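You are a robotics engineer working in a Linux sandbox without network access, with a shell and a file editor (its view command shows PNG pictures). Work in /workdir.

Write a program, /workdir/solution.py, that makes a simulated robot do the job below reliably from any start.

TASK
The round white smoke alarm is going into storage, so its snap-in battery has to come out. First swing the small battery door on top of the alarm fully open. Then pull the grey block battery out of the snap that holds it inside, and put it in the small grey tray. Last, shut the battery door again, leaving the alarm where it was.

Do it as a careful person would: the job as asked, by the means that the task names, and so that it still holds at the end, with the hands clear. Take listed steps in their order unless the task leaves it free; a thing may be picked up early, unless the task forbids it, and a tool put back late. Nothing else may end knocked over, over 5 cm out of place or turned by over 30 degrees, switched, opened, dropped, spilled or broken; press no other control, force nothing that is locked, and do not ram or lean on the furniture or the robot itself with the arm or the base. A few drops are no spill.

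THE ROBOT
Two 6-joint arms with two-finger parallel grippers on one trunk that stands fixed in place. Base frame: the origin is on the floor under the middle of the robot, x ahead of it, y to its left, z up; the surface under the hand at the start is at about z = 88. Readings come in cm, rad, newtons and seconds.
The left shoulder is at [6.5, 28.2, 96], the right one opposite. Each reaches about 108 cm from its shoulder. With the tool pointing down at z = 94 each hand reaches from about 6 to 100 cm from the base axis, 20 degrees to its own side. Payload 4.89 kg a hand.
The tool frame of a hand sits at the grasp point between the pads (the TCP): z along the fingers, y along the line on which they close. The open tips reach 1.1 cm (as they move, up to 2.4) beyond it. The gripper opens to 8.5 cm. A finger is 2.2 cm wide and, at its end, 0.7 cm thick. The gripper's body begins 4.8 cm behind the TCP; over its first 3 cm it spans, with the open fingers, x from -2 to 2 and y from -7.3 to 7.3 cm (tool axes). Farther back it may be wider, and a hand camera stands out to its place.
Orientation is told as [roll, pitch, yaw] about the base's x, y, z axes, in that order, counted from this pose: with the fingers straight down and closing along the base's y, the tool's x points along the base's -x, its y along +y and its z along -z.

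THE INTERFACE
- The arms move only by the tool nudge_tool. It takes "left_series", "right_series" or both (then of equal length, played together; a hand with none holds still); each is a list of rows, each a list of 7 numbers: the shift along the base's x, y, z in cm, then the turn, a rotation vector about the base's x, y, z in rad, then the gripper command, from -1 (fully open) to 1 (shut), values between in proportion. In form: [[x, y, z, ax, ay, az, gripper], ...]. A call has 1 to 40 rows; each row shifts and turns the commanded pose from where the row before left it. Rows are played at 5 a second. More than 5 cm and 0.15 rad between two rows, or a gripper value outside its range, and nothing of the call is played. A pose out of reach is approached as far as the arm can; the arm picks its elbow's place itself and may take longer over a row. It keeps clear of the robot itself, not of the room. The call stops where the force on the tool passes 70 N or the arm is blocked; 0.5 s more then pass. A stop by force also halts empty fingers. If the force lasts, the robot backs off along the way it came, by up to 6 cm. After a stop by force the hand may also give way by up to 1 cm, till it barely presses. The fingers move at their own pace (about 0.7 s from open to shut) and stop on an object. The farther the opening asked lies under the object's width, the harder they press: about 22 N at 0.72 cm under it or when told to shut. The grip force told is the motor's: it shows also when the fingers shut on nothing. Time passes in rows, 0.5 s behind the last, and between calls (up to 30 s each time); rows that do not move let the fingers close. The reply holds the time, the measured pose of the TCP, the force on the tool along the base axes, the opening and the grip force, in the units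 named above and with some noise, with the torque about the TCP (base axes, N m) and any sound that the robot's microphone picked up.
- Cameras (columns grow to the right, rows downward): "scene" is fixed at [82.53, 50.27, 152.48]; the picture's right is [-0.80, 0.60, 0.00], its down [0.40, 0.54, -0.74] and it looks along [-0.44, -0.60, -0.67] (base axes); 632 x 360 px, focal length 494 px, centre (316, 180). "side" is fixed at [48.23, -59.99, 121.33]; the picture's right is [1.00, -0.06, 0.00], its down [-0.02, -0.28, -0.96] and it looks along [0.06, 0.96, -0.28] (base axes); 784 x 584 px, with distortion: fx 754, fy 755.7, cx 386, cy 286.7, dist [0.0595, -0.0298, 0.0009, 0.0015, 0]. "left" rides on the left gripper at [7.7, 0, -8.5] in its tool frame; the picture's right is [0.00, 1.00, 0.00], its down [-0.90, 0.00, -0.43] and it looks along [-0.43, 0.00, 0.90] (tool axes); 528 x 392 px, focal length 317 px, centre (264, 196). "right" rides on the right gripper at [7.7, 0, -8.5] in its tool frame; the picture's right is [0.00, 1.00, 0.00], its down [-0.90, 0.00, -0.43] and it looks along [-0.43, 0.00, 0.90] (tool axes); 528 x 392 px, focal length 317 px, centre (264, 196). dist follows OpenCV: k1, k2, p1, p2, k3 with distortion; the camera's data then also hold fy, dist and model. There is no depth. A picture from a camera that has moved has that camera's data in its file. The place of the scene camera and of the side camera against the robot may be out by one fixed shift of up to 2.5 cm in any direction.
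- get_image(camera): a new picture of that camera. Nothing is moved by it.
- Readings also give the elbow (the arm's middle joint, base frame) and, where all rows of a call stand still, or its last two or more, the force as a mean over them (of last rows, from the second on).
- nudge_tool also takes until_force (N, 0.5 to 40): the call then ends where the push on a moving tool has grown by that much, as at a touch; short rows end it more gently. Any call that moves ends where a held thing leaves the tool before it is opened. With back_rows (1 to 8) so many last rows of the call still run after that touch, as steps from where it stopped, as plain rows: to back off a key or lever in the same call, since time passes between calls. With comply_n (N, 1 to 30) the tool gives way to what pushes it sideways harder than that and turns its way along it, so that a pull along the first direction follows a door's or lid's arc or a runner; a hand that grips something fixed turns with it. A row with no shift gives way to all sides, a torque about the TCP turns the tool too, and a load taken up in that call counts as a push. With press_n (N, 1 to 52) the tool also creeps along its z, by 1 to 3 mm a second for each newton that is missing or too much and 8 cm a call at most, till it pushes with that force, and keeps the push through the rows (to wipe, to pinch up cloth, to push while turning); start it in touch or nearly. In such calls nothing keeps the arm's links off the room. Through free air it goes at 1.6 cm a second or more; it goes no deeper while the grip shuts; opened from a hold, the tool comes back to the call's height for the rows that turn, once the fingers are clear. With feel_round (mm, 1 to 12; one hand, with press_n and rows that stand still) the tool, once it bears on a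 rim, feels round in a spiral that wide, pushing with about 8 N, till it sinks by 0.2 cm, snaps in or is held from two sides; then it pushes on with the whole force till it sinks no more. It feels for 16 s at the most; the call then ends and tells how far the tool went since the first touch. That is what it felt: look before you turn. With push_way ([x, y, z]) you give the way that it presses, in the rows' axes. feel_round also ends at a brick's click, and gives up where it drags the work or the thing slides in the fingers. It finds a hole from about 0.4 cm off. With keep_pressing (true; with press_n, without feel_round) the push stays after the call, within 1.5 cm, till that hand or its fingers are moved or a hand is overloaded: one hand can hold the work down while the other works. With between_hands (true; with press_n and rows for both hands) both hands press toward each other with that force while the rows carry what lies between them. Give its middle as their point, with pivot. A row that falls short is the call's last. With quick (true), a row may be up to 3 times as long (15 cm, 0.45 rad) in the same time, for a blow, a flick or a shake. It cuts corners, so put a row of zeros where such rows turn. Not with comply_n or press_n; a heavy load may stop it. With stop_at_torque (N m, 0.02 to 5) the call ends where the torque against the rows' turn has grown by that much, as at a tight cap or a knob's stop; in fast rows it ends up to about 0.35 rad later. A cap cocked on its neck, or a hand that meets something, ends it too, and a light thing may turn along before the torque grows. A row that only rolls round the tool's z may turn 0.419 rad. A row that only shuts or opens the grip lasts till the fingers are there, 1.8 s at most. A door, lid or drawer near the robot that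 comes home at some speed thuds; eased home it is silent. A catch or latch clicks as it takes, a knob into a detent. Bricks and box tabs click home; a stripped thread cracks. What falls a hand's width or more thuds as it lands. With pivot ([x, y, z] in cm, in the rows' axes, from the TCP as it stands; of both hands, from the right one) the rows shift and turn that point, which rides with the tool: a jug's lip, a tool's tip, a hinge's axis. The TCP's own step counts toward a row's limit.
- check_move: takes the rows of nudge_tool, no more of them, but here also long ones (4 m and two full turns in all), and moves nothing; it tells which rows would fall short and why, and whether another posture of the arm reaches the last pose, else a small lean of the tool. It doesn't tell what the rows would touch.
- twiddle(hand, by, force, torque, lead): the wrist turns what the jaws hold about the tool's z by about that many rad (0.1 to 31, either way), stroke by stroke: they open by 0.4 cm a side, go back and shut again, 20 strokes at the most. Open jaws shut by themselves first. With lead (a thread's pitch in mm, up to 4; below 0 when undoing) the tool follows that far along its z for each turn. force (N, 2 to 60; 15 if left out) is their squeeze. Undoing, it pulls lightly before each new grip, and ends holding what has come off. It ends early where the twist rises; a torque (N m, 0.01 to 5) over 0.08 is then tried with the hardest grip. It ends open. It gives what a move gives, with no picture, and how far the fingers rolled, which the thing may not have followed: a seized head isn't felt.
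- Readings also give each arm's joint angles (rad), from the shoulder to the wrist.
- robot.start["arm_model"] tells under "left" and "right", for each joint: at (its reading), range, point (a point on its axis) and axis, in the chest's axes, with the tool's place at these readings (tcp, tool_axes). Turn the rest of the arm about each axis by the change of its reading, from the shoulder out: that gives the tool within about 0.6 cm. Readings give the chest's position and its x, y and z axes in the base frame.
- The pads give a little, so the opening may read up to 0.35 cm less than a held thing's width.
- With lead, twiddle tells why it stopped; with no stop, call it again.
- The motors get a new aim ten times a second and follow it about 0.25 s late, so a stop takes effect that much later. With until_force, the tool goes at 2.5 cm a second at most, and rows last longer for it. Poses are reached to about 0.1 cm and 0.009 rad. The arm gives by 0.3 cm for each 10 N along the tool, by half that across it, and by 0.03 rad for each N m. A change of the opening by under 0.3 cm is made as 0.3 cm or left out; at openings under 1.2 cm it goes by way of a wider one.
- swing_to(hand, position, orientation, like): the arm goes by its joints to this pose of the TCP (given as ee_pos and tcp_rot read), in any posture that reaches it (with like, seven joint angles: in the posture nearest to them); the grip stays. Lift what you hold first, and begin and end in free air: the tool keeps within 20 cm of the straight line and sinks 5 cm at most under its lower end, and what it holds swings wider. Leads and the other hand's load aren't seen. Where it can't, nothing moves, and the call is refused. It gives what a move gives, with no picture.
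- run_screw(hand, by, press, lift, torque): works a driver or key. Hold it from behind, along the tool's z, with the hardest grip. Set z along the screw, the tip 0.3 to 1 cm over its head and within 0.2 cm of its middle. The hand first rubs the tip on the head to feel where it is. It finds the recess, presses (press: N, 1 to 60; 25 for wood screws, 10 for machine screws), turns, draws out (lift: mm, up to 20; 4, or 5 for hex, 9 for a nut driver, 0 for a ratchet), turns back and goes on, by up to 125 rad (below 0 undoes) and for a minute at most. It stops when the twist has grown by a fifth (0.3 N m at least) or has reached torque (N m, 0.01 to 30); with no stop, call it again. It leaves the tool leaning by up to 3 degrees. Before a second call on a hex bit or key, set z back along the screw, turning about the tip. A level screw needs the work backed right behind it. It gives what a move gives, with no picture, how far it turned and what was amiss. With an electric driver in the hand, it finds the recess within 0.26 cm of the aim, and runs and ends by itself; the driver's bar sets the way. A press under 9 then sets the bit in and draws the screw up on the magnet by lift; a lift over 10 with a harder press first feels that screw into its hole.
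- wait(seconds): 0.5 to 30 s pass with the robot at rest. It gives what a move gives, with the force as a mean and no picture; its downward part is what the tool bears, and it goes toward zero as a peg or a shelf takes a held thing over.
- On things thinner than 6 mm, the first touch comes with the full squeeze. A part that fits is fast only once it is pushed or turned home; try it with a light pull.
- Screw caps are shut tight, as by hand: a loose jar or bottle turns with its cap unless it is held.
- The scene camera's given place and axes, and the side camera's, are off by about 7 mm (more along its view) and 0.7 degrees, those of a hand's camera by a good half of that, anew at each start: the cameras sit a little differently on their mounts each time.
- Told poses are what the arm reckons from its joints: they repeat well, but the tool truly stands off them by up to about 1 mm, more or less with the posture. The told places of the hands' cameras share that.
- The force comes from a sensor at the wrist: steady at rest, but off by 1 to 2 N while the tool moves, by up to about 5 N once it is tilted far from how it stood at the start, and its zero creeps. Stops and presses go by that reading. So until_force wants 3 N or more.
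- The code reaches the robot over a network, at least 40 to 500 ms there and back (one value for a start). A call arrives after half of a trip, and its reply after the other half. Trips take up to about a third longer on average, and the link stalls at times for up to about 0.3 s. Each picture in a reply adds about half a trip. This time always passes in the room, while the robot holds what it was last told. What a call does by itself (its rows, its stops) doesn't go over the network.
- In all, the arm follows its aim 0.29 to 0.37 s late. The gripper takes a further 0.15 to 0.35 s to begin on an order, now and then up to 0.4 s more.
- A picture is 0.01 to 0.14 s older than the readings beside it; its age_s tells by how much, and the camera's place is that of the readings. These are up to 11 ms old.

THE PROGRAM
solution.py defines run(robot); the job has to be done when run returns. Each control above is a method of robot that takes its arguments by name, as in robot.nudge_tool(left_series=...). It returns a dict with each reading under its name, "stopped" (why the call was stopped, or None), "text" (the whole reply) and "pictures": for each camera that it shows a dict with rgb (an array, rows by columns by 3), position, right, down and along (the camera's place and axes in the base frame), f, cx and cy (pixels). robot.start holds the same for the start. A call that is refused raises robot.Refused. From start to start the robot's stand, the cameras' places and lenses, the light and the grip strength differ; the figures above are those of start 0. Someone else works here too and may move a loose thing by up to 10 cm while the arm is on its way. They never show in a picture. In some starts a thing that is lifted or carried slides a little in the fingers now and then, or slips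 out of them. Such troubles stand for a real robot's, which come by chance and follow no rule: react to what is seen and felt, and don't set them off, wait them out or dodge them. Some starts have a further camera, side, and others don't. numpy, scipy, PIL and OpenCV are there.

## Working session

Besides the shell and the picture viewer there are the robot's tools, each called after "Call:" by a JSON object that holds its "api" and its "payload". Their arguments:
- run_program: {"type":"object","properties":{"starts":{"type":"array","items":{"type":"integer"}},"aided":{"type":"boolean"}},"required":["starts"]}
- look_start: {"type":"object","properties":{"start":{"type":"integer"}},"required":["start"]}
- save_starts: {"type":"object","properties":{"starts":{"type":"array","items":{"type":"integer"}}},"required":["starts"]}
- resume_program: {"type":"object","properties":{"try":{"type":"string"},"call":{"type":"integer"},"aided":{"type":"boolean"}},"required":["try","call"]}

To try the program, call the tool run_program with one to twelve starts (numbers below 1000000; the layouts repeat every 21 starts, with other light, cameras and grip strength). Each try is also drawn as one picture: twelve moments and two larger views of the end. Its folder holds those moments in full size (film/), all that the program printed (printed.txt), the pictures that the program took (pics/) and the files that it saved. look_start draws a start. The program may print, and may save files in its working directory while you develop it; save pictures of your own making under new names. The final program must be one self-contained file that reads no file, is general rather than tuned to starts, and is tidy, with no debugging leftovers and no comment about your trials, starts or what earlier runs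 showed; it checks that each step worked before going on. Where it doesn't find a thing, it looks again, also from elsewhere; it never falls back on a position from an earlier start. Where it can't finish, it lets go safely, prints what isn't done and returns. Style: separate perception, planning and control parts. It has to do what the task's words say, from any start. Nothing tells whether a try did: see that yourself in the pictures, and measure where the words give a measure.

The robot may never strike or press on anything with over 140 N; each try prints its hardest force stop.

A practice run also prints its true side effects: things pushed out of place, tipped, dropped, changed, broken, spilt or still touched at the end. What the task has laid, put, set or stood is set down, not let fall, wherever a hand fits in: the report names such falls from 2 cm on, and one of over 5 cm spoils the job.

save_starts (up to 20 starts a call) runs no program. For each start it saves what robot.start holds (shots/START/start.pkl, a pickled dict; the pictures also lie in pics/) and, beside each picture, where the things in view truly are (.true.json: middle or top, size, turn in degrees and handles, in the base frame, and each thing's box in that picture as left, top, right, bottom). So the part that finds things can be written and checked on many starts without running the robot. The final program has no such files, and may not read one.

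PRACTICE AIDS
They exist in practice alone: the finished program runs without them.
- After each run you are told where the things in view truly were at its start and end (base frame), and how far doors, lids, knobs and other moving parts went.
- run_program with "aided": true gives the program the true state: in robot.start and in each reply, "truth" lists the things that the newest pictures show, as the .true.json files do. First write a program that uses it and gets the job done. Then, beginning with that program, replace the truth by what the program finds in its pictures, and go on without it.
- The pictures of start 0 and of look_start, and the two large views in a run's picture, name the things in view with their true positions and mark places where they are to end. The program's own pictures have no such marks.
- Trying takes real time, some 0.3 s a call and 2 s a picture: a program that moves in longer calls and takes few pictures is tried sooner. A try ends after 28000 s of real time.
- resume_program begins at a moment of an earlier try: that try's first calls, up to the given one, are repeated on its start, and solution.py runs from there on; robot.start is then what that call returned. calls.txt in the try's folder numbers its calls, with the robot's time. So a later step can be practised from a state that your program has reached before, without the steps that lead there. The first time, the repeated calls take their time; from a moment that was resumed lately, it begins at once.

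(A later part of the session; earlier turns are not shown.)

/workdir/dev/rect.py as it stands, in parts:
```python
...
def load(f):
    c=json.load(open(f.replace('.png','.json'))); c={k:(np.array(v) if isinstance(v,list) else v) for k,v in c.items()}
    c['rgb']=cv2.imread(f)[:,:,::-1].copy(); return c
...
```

View /workdir/dev/g.png

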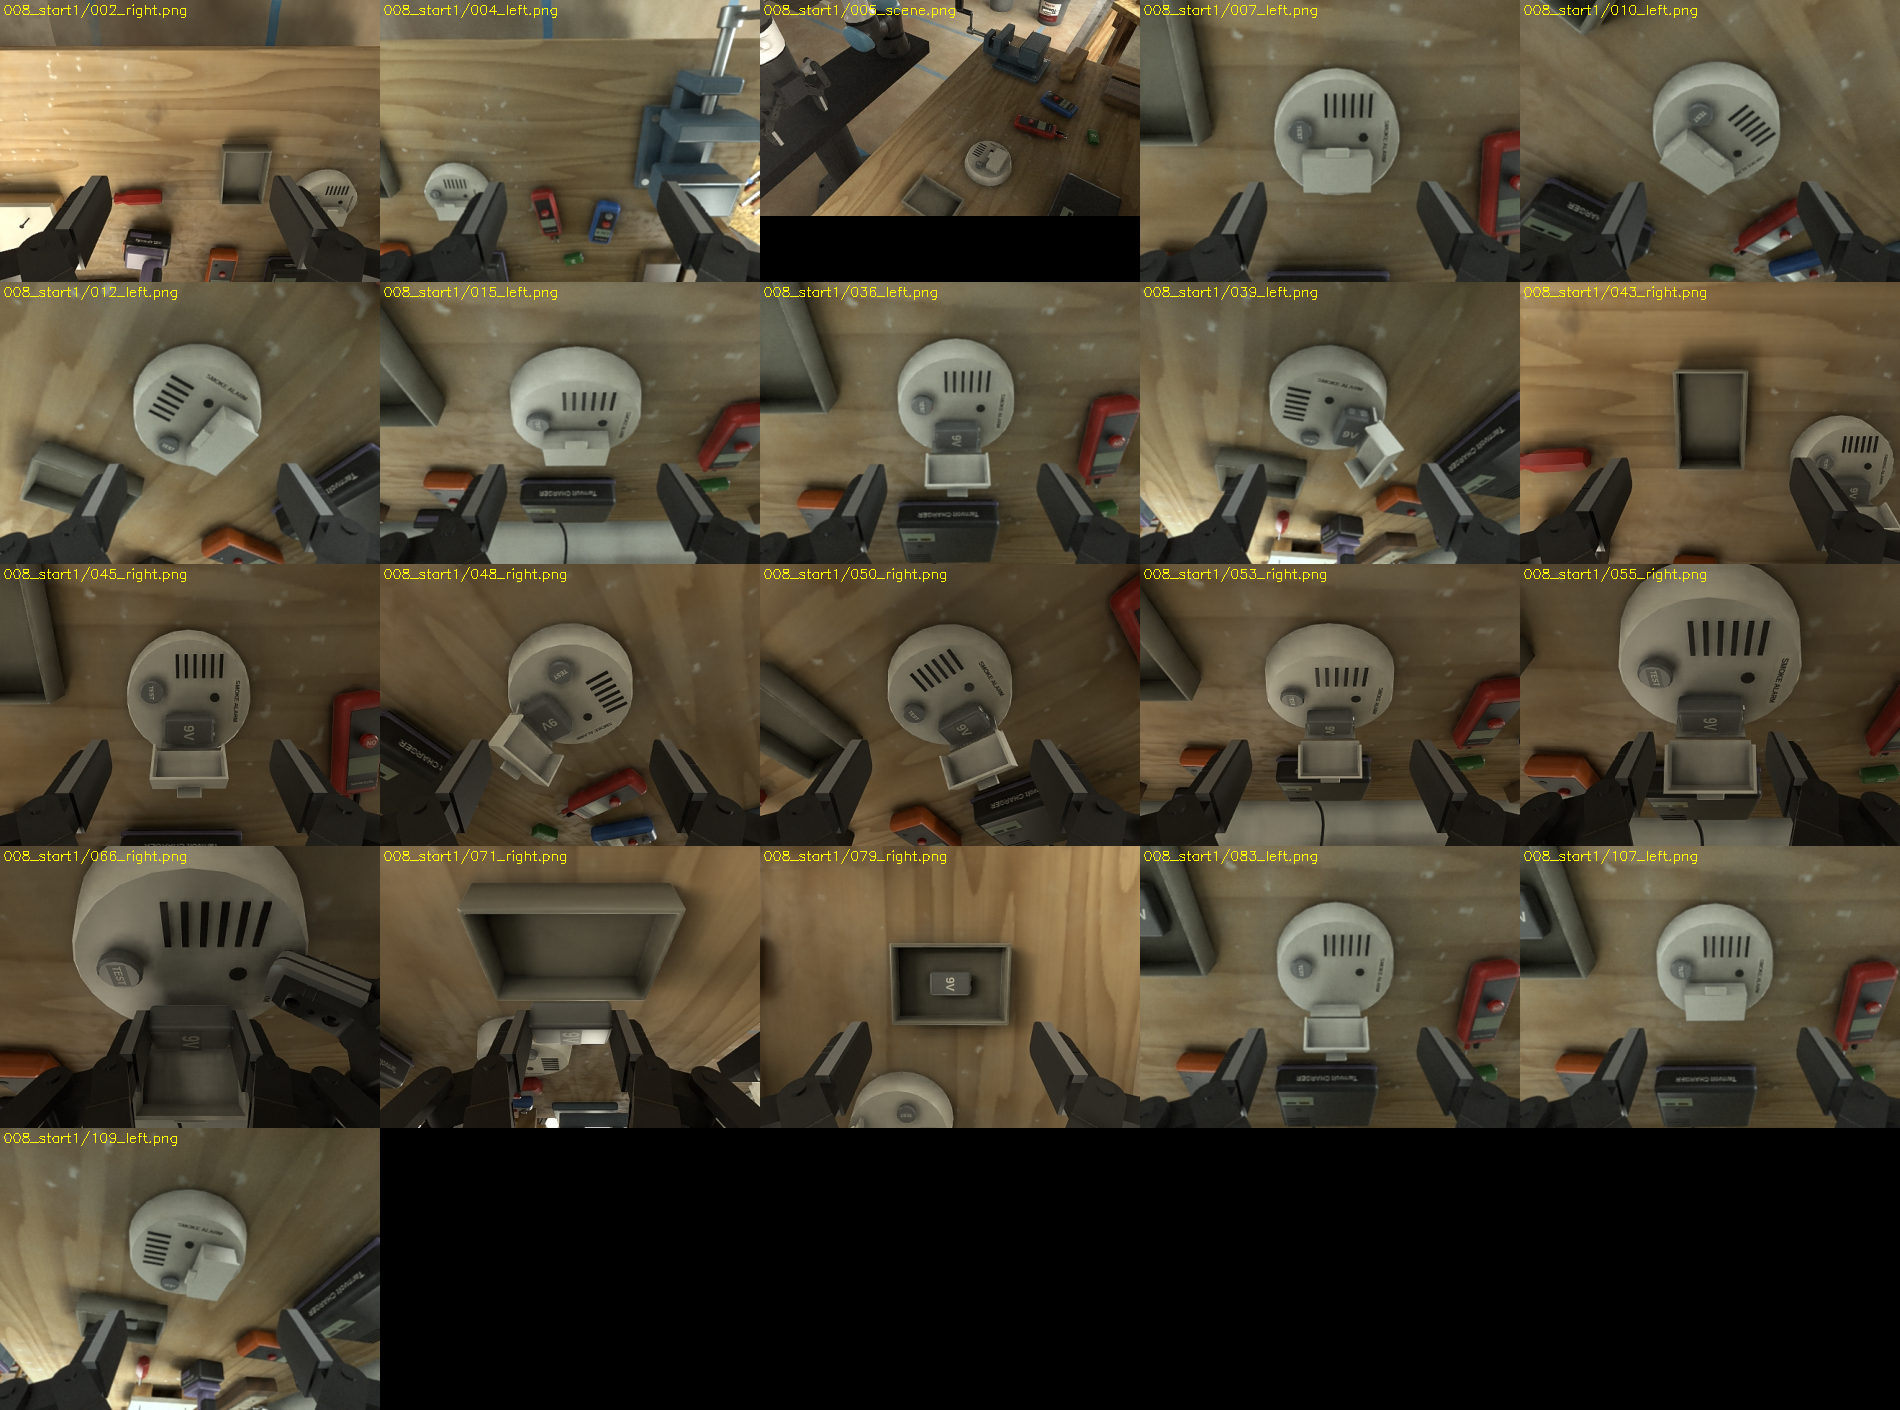

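```bash
cd /workdir; cat > dev/chroma.py <<'E'
import pickle,cv2,numpy as np
rows=[]
for s in (1,2,3):
    D=pickle.load(open(f'runs/008_start{s}/data.pkl','rb'))
    r=[]
    for d in D:
        if d['tag'] in('hover','placed') or d['cam']=='scene':
            rgb=d['pic']['rgb']; f=cv2.GaussianBlur(rgb.astype('f4'),(0,0),1.2)+6
            c=np.log(f[...,0]/f[...,2])
            cm=cv2.applyColorMap(np.clip((c+0.2)*255,0,255).astype('u1'),cv2.COLORMAP_TURBO)
            r.append(np.vstack([cv2.resize(rgb[:,:,::-1],(316,235)),cv2.resize(cm,(316,235))]))
    rows.append(np.hstack(r))
rows.append(np.zeros_like(rows[0]))
cv2.imwrite('dev/g.png',np.vstack([np.hstack(rows[:2]),np.hstack(rows[2:])]))
E
python3 dev/chroma.py
```

```text
(no output)
```

View /workdir/dev/g.png

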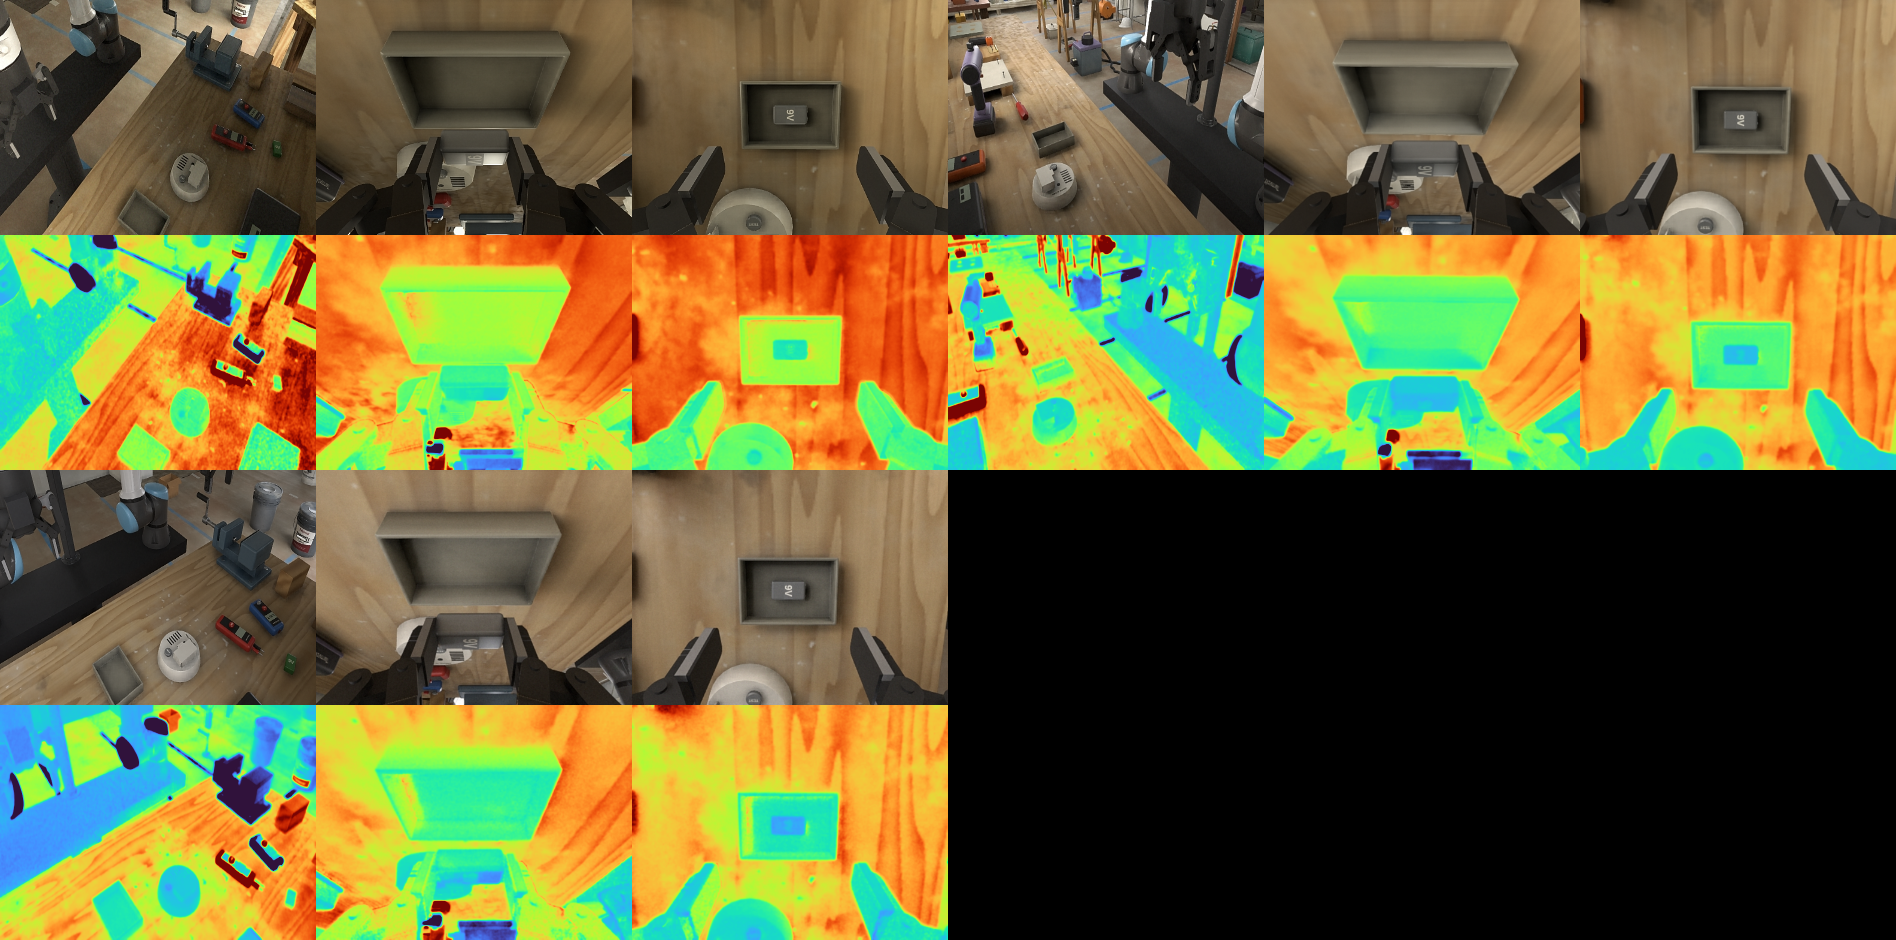

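Call:
{"api": "run_program", "payload": {"starts": [4,5,6,7,8,9,10,11], "aided": true}}

```text
start 4: the program ran to its end; ended at 165 s after 87 calls; force stops 0; side effects: none; picture: runs/009_start4/film.png
truly, at the start (base frame, cm): smoke alarm battery door middle [74.9, 7.0, 92.8], turned to -0.0 degrees (shut 0.0, open 120.0); smoke alarm middle [73.0, 7.0, 90.5], turned 0.0 degrees; screw tray middle [67.0, -11.0, 89.5], turned 0.0 degrees; vise jaw middle [54.5, 52.0, 97.0], slid to 0.0 (shut 0.0, open 6.6); vise handle middle [43.5, 52.0, 97.9], turned to 0.0 degrees (shut 0.0, open 2970.0); voltage tester power key middle [77.5, 25.7, 91.1], slid to -0.0 (shut 0.0, open 0.4); laser measure clear key middle [78.3, 39.7, 91.3], slid to -0.0 (shut 0.0, open 0.4); laser measure measure key middle [80.6, 39.2, 91.3], slid to -0.0 (shut 0.0, open 0.4); voltage tester middle [80.7, 26.3, 89.3], turned -80.0 degrees; driver clutch middle [86.5, -35.0, 111.9], turned to 120.0 degrees (shut 0.0, open 120.0); cross head screwdriver middle [73.0, -38.0, 89.4], turned 3.0 degrees; laser measure middle [82.0, 39.0, 89.4], turned -100.0 degrees; cordless driver middle [86.9, -32.8, 101.7], turned 170.0 degrees; driver chuck middle [85.0, -43.1, 107.9], turned to 0.0 degrees (shut 0.0, open 360.0); smoke alarm test key middle [71.8, 3.6, 91.6], slid to -0.0 (shut 0.0, open 0.4); plinth block middle [80.0, 58.0, 92.0], turned 85.0 degrees
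truly, at the end (base frame, cm): smoke alarm battery door middle [74.8, 7.2, 92.8], turned to -0.0 degrees (shut 0.0, open 120.0); smoke alarm middle [72.9, 7.2, 90.5], turned 0.0 degrees; old nine volt battery middle [67.0, -10.9, 89.2], turned 90.0 degrees; screw tray middle [67.0, -11.0, 89.5], turned 0.0 degrees; vise handle middle [43.5, 52.0, 97.9], turned to 0.0 degrees (shut 0.0, open 2970.0); vise jaw middle [54.5, 52.0, 97.0], slid to 0.0 (shut 0.0, open 6.6); voltage tester power key middle [77.5, 25.7, 91.1], slid to -0.0 (shut 0.0, open 0.4); cross head screwdriver middle [73.0, -38.0, 89.4], turned 3.0 degrees; laser measure clear key middle [78.3, 39.7, 91.3], slid to -0.0 (shut 0.0, open 0.4); driver clutch middle [86.5, -35.0, 111.9], turned to 120.0 degrees (shut 0.0, open 120.0); laser measure measure key middle [80.6, 39.2, 91.3], slid to -0.0 (shut 0.0, open 0.4); voltage tester middle [80.7, 26.3, 89.3], turned -80.0 degrees; cordless driver middle [86.9, -32.8, 101.7], turned 170.0 degrees; driver chuck middle [85.0, -43.1, 107.9], turned to 0.0 degrees (shut 0.0, open 360.0); laser measure middle [82.0, 39.0, 89.4], turned -100.0 degrees; smoke alarm test key middle [71.7, 3.8, 91.6], slid to -0.0 (shut 0.0, open 0.4)
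truly, parts that move: smoke alarm battery door turns from 0 (shut) to 120 (open) degrees: -0 at the start, -0 to 118.3 on the way, -0 at the end; vise jaw slides from 0 (shut) to 66 (open) mm: 0 at the start, 0 to 0 on the way, 0 at the end; vise handle turns from 0 (shut) to 2970 (open) degrees: 0 at the start, 0 to 0 on the way, 0 at the end; voltage tester power key slides from 0 (shut) to 4 (open) mm: -0 at the start, -0 to -0 on the way, -0 at the end; laser measure clear key slides from 0 (shut) to 4 (open) mm: -0 at the start, -0 to -0 on the way, -0 at the end; laser measure measure key slides from 0 (shut) to 4 (open) mm: -0 at the start, -0 to -0 on the way, -0 at the end; driver clutch turns from 0 (shut) to 120 (open) degrees: 120 at the start, 120 to 120 on the way, 120 at the end; driver chuck turns from 0 (shut) to 360 (open) degrees: 0 at the start, 0 to 0 on the way, 0 at the end
   STOP stopped in row 12 (left hand): the force on the tool changed by as much as was asked; the commanded pose now lies on the row's line, as far along as the tool got
   STOP stopped in row 11 (right hand): the force on the tool changed by as much as was asked; the commanded pose now lies on the row's line, as far along as the tool got
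place z 88.3390163748241
   STOP stopped in row 14 (left hand): the force on the tool changed by as much as was asked; the commanded pose now lies on the row's line, as far along as the tool got
door z 93.33

start 5: the program ran to its end; ended at 152 s after 87 calls; force stops 0; side effects: none; picture: runs/009_start5/film.png
truly, at the start (base frame, cm): smoke alarm battery door middle [69.9, 7.0, 92.8], turned to -0.0 degrees (shut 0.0, open 120.0); smoke alarm middle [68.0, 7.0, 90.5], turned 0.0 degrees; screw tray middle [62.0, -11.0, 89.5], turned 0.0 degrees; vise jaw middle [49.5, 52.0, 97.0], slid to 0.0 (shut 0.0, open 6.6); vise handle middle [38.5, 52.0, 97.9], turned to 0.0 degrees (shut 0.0, open 2970.0); voltage tester power key middle [72.5, 25.7, 91.1], slid to -0.0 (shut 0.0, open 0.4); voltage tester middle [75.7, 26.3, 89.3], turned -80.0 degrees; laser measure clear key middle [73.3, 39.7, 91.3], slid to -0.0 (shut 0.0, open 0.4); smoke alarm test key middle [66.8, 3.6, 91.6], slid to -0.0 (shut 0.0, open 0.4); laser measure measure key middle [75.6, 39.2, 91.3], slid to -0.0 (shut 0.0, open 0.4); laser measure middle [77.0, 39.0, 89.4], turned -100.0 degrees; cross head screwdriver middle [68.0, -38.0, 89.4], turned 3.0 degrees; cordless driver middle [81.9, -32.8, 101.7], turned 170.0 degrees
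truly, at the end (base frame, cm): smoke alarm battery door middle [69.6, 7.2, 92.8], turned to -0.0 degrees (shut 0.0, open 120.0); smoke alarm middle [67.7, 7.2, 90.5], turned 0.0 degrees; old nine volt battery middle [61.9, -10.9, 89.2], turned 90.0 degrees; screw tray middle [62.0, -11.0, 89.5], turned 0.0 degrees; vise jaw middle [49.5, 52.0, 97.0], slid to 0.0 (shut 0.0, open 6.6); vise handle middle [38.5, 52.0, 97.9], turned to 0.0 degrees (shut 0.0, open 2970.0); voltage tester power key middle [72.5, 25.7, 91.1], slid to -0.0 (shut 0.0, open 0.4); laser measure clear key middle [73.3, 39.7, 91.3], slid to -0.0 (shut 0.0, open 0.4); cross head screwdriver middle [68.0, -38.0, 89.4], turned 3.0 degrees; cordless driver middle [81.9, -32.8, 101.7], turned 170.0 degrees; laser measure measure key middle [75.6, 39.2, 91.3], slid to -0.0 (shut 0.0, open 0.4); voltage tester middle [75.7, 26.3, 89.3], turned -80.0 degrees; laser measure middle [77.0, 39.0, 89.4], turned -100.0 degrees; smoke alarm test key middle [66.4, 3.8, 91.6], slid to -0.0 (shut 0.0, open 0.4)
truly, parts that move: smoke alarm battery door turns from 0 (shut) to 120 (open) degrees: -0 at the start, -0 to 117.7 on the way, -0 at the end; vise jaw slides from 0 (shut) to 66 (open) mm: 0 at the start, 0 to 0 on the way, 0 at the end; vise handle turns from 0 (shut) to 2970 (open) degrees: 0 at the start, 0 to 0 on the way, 0 at the end; voltage tester power key slides from 0 (shut) to 4 (open) mm: -0 at the start, -0 to -0 on the way, -0 at the end; laser measure clear key slides from 0 (shut) to 4 (open) mm: -0 at the start, -0 to -0 on the way, -0 at the end; smoke alarm test key slides from 0 (shut) to 4 (open) mm: -0 at the start, -0 to -0 on the way, -0 at the end; laser measure measure key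 slides from 0 (shut) to 4 (open) mm: -0 at the start, -0 to -0 on the way, -0 at the end; stud finder power key slides from 0 (shut) to 4 (open) mm: -0 at the start, -0 to -0 on the way, -0 at the end
   STOP stopped in row 11 (left hand): the force on the tool changed by as much as was asked; the commanded pose now lies on the row's line, as far along as the tool got
   STOP stopped in row 11 (right hand): the force on the tool changed by as much as was asked; the commanded pose now lies on the row's line, as far along as the tool got
place z 88.35901637482411
   STOP stopped in row 15 (left hand): the force on the tool changed by as much as was asked; the commanded pose now lies on the row's line, as far along as the tool got
door z 93.39

start 6: the program ran to its end; ended at 164 s after 87 calls; force stops 0; side effects: none; picture: runs/009_start6/film.png
truly, at the start (base frame, cm): smoke alarm battery door middle [64.9, 7.0, 92.8], turned to -0.0 degrees (shut 0.0, open 120.0); smoke alarm middle [63.0, 7.0, 90.5], turned 0.0 degrees; screw tray middle [57.0, -11.0, 89.5], turned 0.0 degrees; driver clutch middle [76.5, -35.0, 111.9], turned to 120.0 degrees (shut 0.0, open 120.0); laser measure clear key middle [68.3, 39.7, 91.3], slid to -0.0 (shut 0.0, open 0.4); driver direction switch middle [76.8, -30.7, 104.9], slid to 0.0 (shut 0.0, open 0.8); laser measure measure key middle [70.6, 39.2, 91.3], slid to -0.0 (shut 0.0, open 0.4); cordless driver middle [76.9, -32.8, 101.7], turned 170.0 degrees; voltage tester power key middle [67.5, 25.7, 91.1], slid to -0.0 (shut 0.0, open 0.4); vise jaw middle [44.5, 52.0, 97.0], slid to 0.0 (shut 0.0, open 6.6); driver trigger middle [76.8, -33.2, 103.1], slid to -0.0 (shut 0.0, open 0.8); voltage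 tester middle [70.7, 26.3, 89.3], turned -80.0 degrees; laser measure middle [72.0, 39.0, 89.4], turned -100.0 degrees; cross head screwdriver middle [63.0, -38.0, 89.4], turned 3.0 degrees; driver chuck middle [75.0, -43.1, 107.9], turned to 0.0 degrees (shut 0.0, open 360.0); vise handle middle [33.5, 52.0, 97.9], turned to 0.0 degrees (shut 0.0, open 2970.0)
truly, at the end (base frame, cm): smoke alarm battery door middle [64.9, 7.2, 92.8], turned to -0.0 degrees (shut 0.0, open 120.0); smoke alarm middle [63.0, 7.2, 90.5], turned 0.0 degrees; old nine volt battery middle [57.1, -11.0, 89.2], turned 90.0 degrees; screw tray middle [57.0, -11.0, 89.5], turned 0.0 degrees; vise jaw middle [44.5, 52.0, 97.0], slid to 0.0 (shut 0.0, open 6.6); driver clutch middle [76.5, -35.0, 111.9], turned to 120.0 degrees (shut 0.0, open 120.0); driver direction switch middle [76.8, -30.7, 104.9], slid to 0.0 (shut 0.0, open 0.8); vise handle middle [33.5, 52.0, 97.9], turned to 0.0 degrees (shut 0.0, open 2970.0); voltage tester power key middle [67.5, 25.7, 91.1], slid to -0.0 (shut 0.0, open 0.4); cordless driver middle [76.9, -32.8, 101.7], turned 170.0 degrees; laser measure clear key middle [68.3, 39.7, 91.3], slid to -0.0 (shut 0.0, open 0.4); driver trigger middle [76.8, -33.2, 103.1], slid to -0.0 (shut 0.0, open 0.8); cross head screwdriver middle [63.0, -38.0, 89.4], turned 3.0 degrees; laser measure measure key middle [70.6, 39.2, 91.3], slid to -0.0 (shut 0.0, open 0.4); driver chuck middle [75.0, -43.1, 107.9], turned to 0.0 degrees (shut 0.0, open 360.0); voltage tester middle [70.7, 26.3, 89.3], turned -80.0 degrees
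truly, parts that move: smoke alarm battery door turns from 0 (shut) to 120 (open) degrees: -0 at the start, -0 to 120 on the way, -0 at the end; driver clutch turns from 0 (shut) to 120 (open) degrees: 120 at the start, 120 to 120 on the way, 120 at the end; laser measure clear key slides from 0 (shut) to 4 (open) mm: -0 at the start, -0 to -0 on the way, -0 at the end; driver direction switch slides from 0 (shut) to 8 (open) mm: 0 at the start, 0 to 0 on the way, 0 at the end; laser measure measure key slides from 0 (shut) to 4 (open) mm: -0 at the start, -0 to -0 on the way, -0 at the end; voltage tester power key slides from 0 (shut) to 4 (open) mm: -0 at the start, -0 to -0 on the way, -0 at the end; vise jaw slides from 0 (shut) to 66 (open) mm: 0 at the start, 0 to 0 on the way, 0 at the end; driver trigger slides from 0 (shut) to 8 (open) mm: -0 at the start, -0 to -0 on the way, -0 at the end
   STOP stopped in row 11 (left hand): the force on the tool changed by as much as was asked; the commanded pose now lies on the row's line, as far along as the tool got
   STOP stopped in row 10 (right hand): the force on the tool changed by as much as was asked; the commanded pose now lies on the row's line, as far along as the tool got
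place z 88.3690163748241
   STOP stopped in row 14 (left hand): the force on the tool changed by as much as was asked; the commanded pose now lies on the row's line, as far along as the tool got
door z 93.33

start 7: the program ran to its end; ended at 165 s after 87 calls; force stops 0; side effects: none; picture: runs/009_start7/film.png
truly, at the start (base frame, cm): smoke alarm battery door middle [74.9, 7.0, 92.8], turned to -0.0 degrees (shut 0.0, open 120.0); smoke alarm middle [73.0, 7.0, 90.5], turned 0.0 degrees; screw tray middle [67.0, -11.0, 89.5], turned 0.0 degrees; vise jaw middle [54.5, 52.0, 97.0], slid to 0.0 (shut 0.0, open 6.6); laser measure clear key middle [78.3, 39.7, 91.3], slid to -0.0 (shut 0.0, open 0.4); vise handle middle [43.5, 52.0, 97.9], turned to 0.0 degrees (shut 0.0, open 2970.0); laser measure measure key middle [80.6, 39.2, 91.3], slid to -0.0 (shut 0.0, open 0.4); voltage tester power key middle [77.5, 25.7, 91.1], slid to -0.0 (shut 0.0, open 0.4); laser measure middle [82.0, 39.0, 89.4], turned -100.0 degrees; voltage tester middle [80.7, 26.3, 89.3], turned -80.0 degrees; plinth block middle [80.0, 58.0, 92.0], turned 85.0 degrees; smoke alarm test key middle [71.8, 3.6, 91.6], slid to -0.0 (shut 0.0, open 0.4); cross head screwdriver middle [73.0, -38.0, 89.4], turned 3.0 degrees; driver clutch middle [86.5, -35.0, 111.9], turned to 120.0 degrees (shut 0.0, open 120.0); cordless driver middle [86.9, -32.8, 101.7], turned 170.0 degrees; new nine volt battery middle [95.0, 32.0, 88.8], turned 20.0 degrees
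truly, at the end (base frame, cm): smoke alarm battery door middle [74.8, 7.3, 92.8], turned to -0.0 degrees (shut 0.0, open 120.0); smoke alarm middle [72.9, 7.3, 90.5], turned 0.0 degrees; old nine volt battery middle [67.0, -11.0, 89.2], turned 90.0 degrees; screw tray middle [67.0, -11.0, 89.5], turned 0.0 degrees; vise handle middle [43.5, 52.0, 97.9], turned to 0.0 degrees (shut 0.0, open 2970.0); vise jaw middle [54.5, 52.0, 97.0], slid to 0.0 (shut 0.0, open 6.6); voltage tester power key middle [77.5, 25.7, 91.1], slid to -0.0 (shut 0.0, open 0.4); cross head screwdriver middle [73.0, -38.0, 89.4], turned 3.0 degrees; laser measure clear key middle [78.3, 39.7, 91.3], slid to -0.0 (shut 0.0, open 0.4); driver clutch middle [86.5, -35.0, 111.9], turned to 120.0 degrees (shut 0.0, open 120.0); laser measure measure key middle [80.6, 39.2, 91.3], slid to -0.0 (shut 0.0, open 0.4); voltage tester middle [80.7, 26.3, 89.3], turned -80.0 degrees; cordless driver middle [86.9, -32.8, 101.7], turned 170.0 degrees; laser measure middle [82.0, 39.0, 89.4], turned -100.0 degrees
truly, parts that move: smoke alarm battery door turns from 0 (shut) to 120 (open) degrees: -0 at the start, -0 to 120 on the way, -0 at the end; vise jaw slides from 0 (shut) to 66 (open) mm: 0 at the start, 0 to 0 on the way, 0 at the end; laser measure clear key slides from 0 (shut) to 4 (open) mm: -0 at the start, -0 to -0 on the way, -0 at the end; vise handle turns from 0 (shut) to 2970 (open) degrees: 0 at the start, 0 to 0 on the way, 0 at the end; laser measure measure key slides from 0 (shut) to 4 (open) mm: -0 at the start, -0 to -0 on the way, -0 at the end; voltage tester power key slides from 0 (shut) to 4 (open) mm: -0 at the start, -0 to -0 on the way, -0 at the end; smoke alarm test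 key slides from 0 (shut) to 4 (open) mm: -0 at the start, -0 to -0 on the way, -0 at the end; driver clutch turns from 0 (shut) to 120 (open) degrees: 120 at the start, 120 to 120 on the way, 120 at the end
   STOP stopped in row 11 (left hand): the force on the tool changed by as much as was asked; the commanded pose now lies on the row's line, as far along as the tool got
   STOP stopped in row 12 (right hand): the force on the tool changed by as much as was asked; the commanded pose now lies on the row's line, as far along as the tool got
place z 88.3490163748241
   STOP stopped in row 14 (left hand): the force on the tool changed by as much as was asked; the commanded pose now lies on the row's line, as far along as the tool got
door z 93.36

start 8: the program ran to its end; ended at 151 s after 87 calls; force stops 0; side effects: none; picture: runs/009_start8/film.png
truly, at the start (base frame, cm): smoke alarm battery door middle [69.9, 7.0, 92.8], turned to -0.0 degrees (shut 0.0, open 120.0); smoke alarm middle [68.0, 7.0, 90.5], turned 0.0 degrees; screw tray middle [62.0, -11.0, 89.5], turned 0.0 degrees; voltage tester power key middle [72.5, 25.7, 91.1], slid to -0.0 (shut 0.0, open 0.4); smoke alarm test key middle [66.8, 3.6, 91.6], slid to -0.0 (shut 0.0, open 0.4); vise jaw middle [49.5, 52.0, 97.0], slid to 0.0 (shut 0.0, open 6.6); voltage tester middle [75.7, 26.3, 89.3], turned -80.0 degrees; driver clutch middle [81.5, -35.0, 111.9], turned to 120.0 degrees (shut 0.0, open 120.0); cross head screwdriver middle [68.0, -38.0, 89.4], turned 3.0 degrees; cordless driver middle [81.9, -32.8, 101.7], turned 170.0 degrees; vise handle middle [38.5, 52.0, 97.9], turned to 0.0 degrees (shut 0.0, open 2970.0); laser measure clear key middle [73.3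, 39.7, 91.3], slid to -0.0 (shut 0.0, open 0.4); laser measure measure key middle [75.6, 39.2, 91.3], slid to -0.0 (shut 0.0, open 0.4); laser measure middle [77.0, 39.0, 89.4], turned -100.0 degrees; battery pack middle [82.0, -32.0, 90.3], turned 170.0 degrees; stud finder power key middle [90.2, -13.8, 91.5], slid to -0.0 (shut 0.0, open 0.4)
truly, at the end (base frame, cm): smoke alarm battery door middle [69.8, 7.2, 92.8], turned to -0.0 degrees (shut 0.0, open 120.0); smoke alarm middle [67.9, 7.2, 90.5], turned -1.0 degrees; old nine volt battery middle [62.0, -11.0, 89.2], turned 90.0 degrees; screw tray middle [62.0, -11.0, 89.5], turned 0.0 degrees; vise jaw middle [49.5, 52.0, 97.0], slid to 0.0 (shut 0.0, open 6.6); vise handle middle [38.5, 52.0, 97.9], turned to 0.0 degrees (shut 0.0, open 2970.0); driver clutch middle [81.5, -35.0, 111.9], turned to 120.0 degrees (shut 0.0, open 120.0); voltage tester power key middle [72.5, 25.7, 91.1], slid to -0.0 (shut 0.0, open 0.4); laser measure clear key middle [73.3, 39.7, 91.3], slid to -0.0 (shut 0.0, open 0.4); cross head screwdriver middle [68.0, -38.0, 89.4], turned 3.0 degrees; cordless driver middle [81.9, -32.8, 101.7], turned 170.0 degrees; laser measure measure key middle [75.6, 39.2, 91.3], slid to -0.0 (shut 0.0, open 0.4); voltage tester middle [75.7, 26.3, 89.3], turned -80.0 degrees; laser measure middle [77.0, 39.0, 89.4], turned -100.0 degrees; smoke alarm test key middle [66.7, 3.8, 91.6], slid to -0.0 (shut 0.0, open 0.4)
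truly, parts that move: smoke alarm battery door turns from 0 (shut) to 120 (open) degrees: -0 at the start, -0 to 120 on the way, -0 at the end; voltage tester power key slides from 0 (shut) to 4 (open) mm: -0 at the start, -0 to -0 on the way, -0 at the end; smoke alarm test key slides from 0 (shut) to 4 (open) mm: -0 at the start, -0 to -0 on the way, -0 at the end; vise jaw slides from 0 (shut) to 66 (open) mm: 0 at the start, 0 to 0 on the way, 0 at the end; driver clutch turns from 0 (shut) to 120 (open) degrees: 120 at the start, 120 to 120 on the way, 120 at the end; vise handle turns from 0 (shut) to 2970 (open) degrees: 0 at the start, 0 to 0 on the way, 0 at the end; laser measure clear key slides from 0 (shut) to 4 (open) mm: -0 at the start, -0 to -0 on the way, -0 at the end; laser measure measure key slides from 0 (shut) to 4 (open) mm: -0 at the start, -0 to -0 on the way, -0 at the end
   STOP stopped in row 12 (left hand): the force on the tool changed by as much as was asked; the commanded pose now lies on the row's line, as far along as the tool got
   STOP stopped in row 10 (right hand): the force on the tool changed by as much as was asked; the commanded pose now lies on the row's line, as far along as the tool got
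place z 88.4390163748241
   STOP stopped in row 14 (left hand): the force on the tool changed by as much as was asked; the commanded pose now lies on the row's line, as far along as the tool got
door z 93.35

start 9: the program ran to its end; ended at 151 s after 87 calls; force stops 0; side effects: none; picture: runs/009_start9/film.png
truly, at the start (base frame, cm): smoke alarm battery door middle [64.9, 7.0, 92.8], turned to -0.0 degrees (shut 0.0, open 120.0); smoke alarm middle [63.0, 7.0, 90.5], turned 0.0 degrees; screw tray middle [57.0, -11.0, 89.5], turned 0.0 degrees; voltage tester power key middle [67.5, 25.7, 91.1], slid to -0.0 (shut 0.0, open 0.4); laser measure clear key middle [68.3, 39.7, 91.3], slid to -0.0 (shut 0.0, open 0.4); laser measure measure key middle [70.6, 39.2, 91.3], slid to -0.0 (shut 0.0, open 0.4); voltage tester middle [70.7, 26.3, 89.3], turned -80.0 degrees; laser measure middle [72.0, 39.0, 89.4], turned -100.0 degrees; vise jaw middle [44.5, 52.0, 97.0], slid to 0.0 (shut 0.0, open 6.6); smoke alarm test key middle [61.8, 3.6, 91.6], slid to -0.0 (shut 0.0, open 0.4); new nine volt battery middle [85.0, 32.0, 88.8], turned 20.0 degrees; plinth block middle [70.0, 58.0, 92.0], turned 85.0 degrees; driver clutch middle [76.5, -35.0, 111.9], turned to 120.0 degrees (shut 0.0, open 120.0); vise handle middle [33.5, 52.0, 97.9], turned to 0.0 degrees (shut 0.0, open 2970.0); driver direction switch middle [76.8, -30.7, 104.9], slid to 0.0 (shut 0.0, open 0.8); cordless driver middle [76.9, -32.8, 101.7], turned 170.0 degrees
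truly, at the end (base frame, cm): smoke alarm battery door middle [65.1, 7.2, 92.8], turned to -0.0 degrees (shut 0.0, open 120.0); smoke alarm middle [63.2, 7.2, 90.5], turned 0.0 degrees; old nine volt battery middle [57.0, -11.0, 89.2], turned 90.0 degrees; screw tray middle [57.0, -11.0, 89.5], turned 0.0 degrees; vise jaw middle [44.5, 52.0, 97.0], slid to 0.0 (shut 0.0, open 6.6); driver clutch middle [76.5, -35.0, 111.9], turned to 120.0 degrees (shut 0.0, open 120.0); driver direction switch middle [76.8, -30.7, 104.9], slid to 0.0 (shut 0.0, open 0.8); vise handle middle [33.5, 52.0, 97.9], turned to 0.0 degrees (shut 0.0, open 2970.0); voltage tester power key middle [67.5, 25.7, 91.1], slid to -0.0 (shut 0.0, open 0.4); cordless driver middle [76.9, -32.8, 101.7], turned 170.0 degrees; laser measure clear key middle [68.3, 39.7, 91.3], slid to -0.0 (shut 0.0, open 0.4); driver trigger middle [76.8, -33.2, 103.1], slid to -0.0 (shut 0.0, open 0.8); cross head screwdriver middle [63.0, -38.0, 89.4], turned 3.0 degrees; laser measure measure key middle [70.6, 39.2, 91.3], slid to -0.0 (shut 0.0, open 0.4); driver chuck middle [75.0, -43.1, 107.9], turned to 0.0 degrees (shut 0.0, open 360.0); voltage tester middle [70.7, 26.3, 89.3], turned -80.0 degrees
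truly, parts that move: smoke alarm battery door turns from 0 (shut) to 120 (open) degrees: -0 at the start, -0 to 119.1 on the way, -0 at the end; voltage tester power key slides from 0 (shut) to 4 (open) mm: -0 at the start, -0 to -0 on the way, -0 at the end; laser measure clear key slides from 0 (shut) to 4 (open) mm: -0 at the start, -0 to -0 on the way, -0 at the end; laser measure measure key slides from 0 (shut) to 4 (open) mm: -0 at the start, -0 to -0 on the way, -0 at the end; vise jaw slides from 0 (shut) to 66 (open) mm: 0 at the start, 0 to 0 on the way, 0 at the end; smoke alarm test key slides from 0 (shut) to 4 (open) mm: -0 at the start, -0 to -0 on the way, -0 at the end; driver clutch turns from 0 (shut) to 120 (open) degrees: 120 at the start, 120 to 120 on the way, 120 at the end; vise handle turns from 0 (shut) to 2970 (open) degrees: 0 at the start, 0 to 0 on the way, 0 at the end
   STOP stopped in row 11 (left hand): the force on the tool changed by as much as was asked; the commanded pose now lies on the row's line, as far along as the tool got
   STOP stopped in row 10 (right hand): the force on the tool changed by as much as was asked; the commanded pose now lies on the row's line, as far along as the tool got
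place z 88.44901637482411
   STOP stopped in row 16 (left hand): the force on the tool changed by as much as was asked; the commanded pose now lies on the row's line, as far along as the tool got
door z 93.3

start 10: the program ran to its end; ended at 161 s after 87 calls; force stops 0; side effects: none; picture: runs/009_start10/film.png
truly, at the start (base frame, cm): smoke alarm battery door middle [74.9, 7.0, 92.8], turned to -0.0 degrees (shut 0.0, open 120.0); smoke alarm middle [73.0, 7.0, 90.5], turned 0.0 degrees; old nine volt battery middle [75.4, 7.0, 92.1], turned 0.0 degrees; screw tray middle [67.0, -11.0, 89.5], turned 0.0 degrees; smoke alarm test key middle [71.8, 3.6, 91.6], slid to -0.0 (shut 0.0, open 0.4); voltage tester power key middle [77.5, 25.7, 91.1], slid to -0.0 (shut 0.0, open 0.4); vise jaw middle [54.5, 52.0, 97.0], slid to 0.0 (shut 0.0, open 6.6); vise handle middle [43.5, 52.0, 97.9], turned to 0.0 degrees (shut 0.0, open 2970.0); voltage tester middle [80.7, 26.3, 89.3], turned -80.0 degrees; laser measure clear key middle [78.3, 39.7, 91.3], slid to -0.0 (shut 0.0, open 0.4); laser measure measure key middle [80.6, 39.2, 91.3], slid to -0.0 (shut 0.0, open 0.4); laser measure middle [82.0, 39.0, 89.4], turned -100.0 degrees; cross head screwdriver middle [73.0, -38.0, 89.4], turned 3.0 degrees
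truly, at the end (base frame, cm): smoke alarm battery door middle [75.0, 7.1, 92.8], turned to -0.0 degrees (shut 0.0, open 120.0); smoke alarm middle [73.1, 7.1, 90.5], turned 0.0 degrees; old nine volt battery middle [67.0, -11.1, 89.2], turned 90.0 degrees; screw tray middle [67.0, -11.0, 89.5], turned 0.0 degrees; vise handle middle [43.5, 52.0, 97.9], turned to 0.0 degrees (shut 0.0, open 2970.0); vise jaw middle [54.5, 52.0, 97.0], slid to 0.0 (shut 0.0, open 6.6); voltage tester power key middle [77.5, 25.7, 91.1], slid to -0.0 (shut 0.0, open 0.4); cross head screwdriver middle [73.0, -38.0, 89.4], turned 3.0 degrees; laser measure clear key middle [78.3, 39.7, 91.3], slid to -0.0 (shut 0.0, open 0.4); laser measure measure key middle [80.6, 39.2, 91.3], slid to -0.0 (shut 0.0, open 0.4); voltage tester middle [80.7, 26.3, 89.3], turned -80.0 degrees; cordless driver middle [86.9, -32.8, 101.7], turned 170.0 degrees; laser measure middle [82.0, 39.0, 89.4], turned -100.0 degrees
truly, parts that move: smoke alarm battery door turns from 0 (shut) to 120 (open) degrees: -0 at the start, -0 to 120 on the way, -0 at the end; smoke alarm test key slides from 0 (shut) to 4 (open) mm: -0 at the start, -0 to -0 on the way, -0 at the end; voltage tester power key slides from 0 (shut) to 4 (open) mm: -0 at the start, -0 to -0 on the way, -0 at the end; vise jaw slides from 0 (shut) to 66 (open) mm: 0 at the start, 0 to 0 on the way, 0 at the end; vise handle turns from 0 (shut) to 2970 (open) degrees: 0 at the start, 0 to 0 on the way, 0 at the end; laser measure clear key slides from 0 (shut) to 4 (open) mm: -0 at the start, -0 to -0 on the way, -0 at the end; laser measure measure key slides from 0 (shut) to 4 (open) mm: -0 at the start, -0 to -0 on the way, -0 at the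 end; stud finder power key slides from 0 (shut) to 4 (open) mm: -0 at the start, -0 to -0 on the way, -0 at the end
   STOP stopped in row 13 (left hand): the force on the tool changed by as much as was asked; the commanded pose now lies on the row's line, as far along as the tool got
   STOP stopped in row 11 (right hand): the force on the tool changed by as much as was asked; the commanded pose now lies on the row's line, as far along as the tool got
place z 88.30901637482411
   STOP stopped in row 16 (left hand): the force on the tool changed by as much as was asked; the commanded pose now lies on the row's line, as far along as the tool got
door z 93.33

start 11: the program ran to its end; ended at 149 s after 87 calls; force stops 0; side effects: none; picture: runs/009_start11/film.png
truly, at the start (base frame, cm): smoke alarm battery door middle [69.9, 7.0, 92.8], turned to -0.0 degrees (shut 0.0, open 120.0); smoke alarm middle [68.0, 7.0, 90.5], turned 0.0 degrees; screw tray middle [62.0, -11.0, 89.5], turned 0.0 degrees; driver clutch middle [81.5, -35.0, 111.9], turned to 120.0 degrees (shut 0.0, open 120.0); vise jaw middle [49.5, 52.0, 97.0], slid to 0.0 (shut 0.0, open 6.6); driver direction switch middle [81.8, -30.7, 104.9], slid to 0.0 (shut 0.0, open 0.8); cordless driver middle [81.9, -32.8, 101.7], turned 170.0 degrees; vise handle middle [38.5, 52.0, 97.9], turned to 0.0 degrees (shut 0.0, open 2970.0); driver trigger middle [81.8, -33.2, 103.1], slid to -0.0 (shut 0.0, open 0.8); cross head screwdriver middle [68.0, -38.0, 89.4], turned 3.0 degrees; voltage tester power key middle [72.5, 25.7, 91.1], slid to -0.0 (shut 0.0, open 0.4); driver chuck middle [80.0, -43.1, 107.9], turned to 0.0 degrees (shut 0.0, open 360.0); smoke alarm test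 key middle [66.8, 3.6, 91.6], slid to -0.0 (shut 0.0, open 0.4); voltage tester middle [75.7, 26.3, 89.3], turned -80.0 degrees; laser measure clear key middle [73.3, 39.7, 91.3], slid to -0.0 (shut 0.0, open 0.4); laser measure measure key middle [75.6, 39.2, 91.3], slid to -0.0 (shut 0.0, open 0.4)
truly, at the end (base frame, cm): smoke alarm battery door middle [69.7, 7.1, 92.8], turned to -0.0 degrees (shut 0.0, open 120.0); smoke alarm middle [67.8, 7.1, 90.5], turned 0.0 degrees; old nine volt battery middle [62.1, -11.1, 89.2], turned 90.0 degrees; screw tray middle [62.0, -11.0, 89.5], turned 0.0 degrees; vise jaw middle [49.5, 52.0, 97.0], slid to 0.0 (shut 0.0, open 6.6); vise handle middle [38.5, 52.0, 97.9], turned to 0.0 degrees (shut 0.0, open 2970.0); driver clutch middle [81.5, -35.0, 111.9], turned to 120.0 degrees (shut 0.0, open 120.0); voltage tester power key middle [72.5, 25.7, 91.1], slid to -0.0 (shut 0.0, open 0.4); laser measure clear key middle [73.3, 39.7, 91.3], slid to -0.0 (shut 0.0, open 0.4); driver direction switch middle [81.8, -30.7, 104.9], slid to 0.0 (shut 0.0, open 0.8); cross head screwdriver middle [68.0, -38.0, 89.4], turned 3.0 degrees; cordless driver middle [81.9, -32.8, 101.7], turned 170.0 degrees; laser measure measure key middle [75.6, 39.2, 91.3], slid to -0.0 (shut 0.0, open 0.4); driver trigger middle [81.8, -33.2, 103.1], slid to -0.0 (shut 0.0, open 0.8); voltage tester middle [75.7, 26.3, 89.3], turned -80.0 degrees; driver chuck middle [80.0, -43.1, 107.9], turned to 0.0 degrees (shut 0.0, open 360.0)
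truly, parts that move: smoke alarm battery door turns from 0 (shut) to 120 (open) degrees: -0 at the start, -0 to 120 on the way, -0 at the end; driver clutch turns from 0 (shut) to 120 (open) degrees: 120 at the start, 120 to 120 on the way, 120 at the end; vise jaw slides from 0 (shut) to 66 (open) mm: 0 at the start, 0 to 0 on the way, 0 at the end; driver direction switch slides from 0 (shut) to 8 (open) mm: 0 at the start, 0 to 0 on the way, 0 at the end; vise handle turns from 0 (shut) to 2970 (open) degrees: 0 at the start, 0 to 0 on the way, 0 at the end; driver trigger slides from 0 (shut) to 8 (open) mm: -0 at the start, -0 to -0 on the way, -0 at the end; voltage tester power key slides from 0 (shut) to 4 (open) mm: -0 at the start, -0 to -0 on the way, -0 at the end; driver chuck turns from 0 (shut) to 360 (open) degrees: 0 at the start, 0 to 0 on the way, 0 at the end
   STOP stopped in row 11 (left hand): the force on the tool changed by as much as was asked; the commanded pose now lies on the row's line, as far along as the tool got
   STOP stopped in row 11 (right hand): the force on the tool changed by as much as was asked; the commanded pose now lies on the row's line, as far along as the tool got
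place z 88.3690163748241
   STOP stopped in row 16 (left hand): the force on the tool changed by as much as was asked; the commanded pose now lies on the row's line, as far along as the tool got
door z 93.32
```

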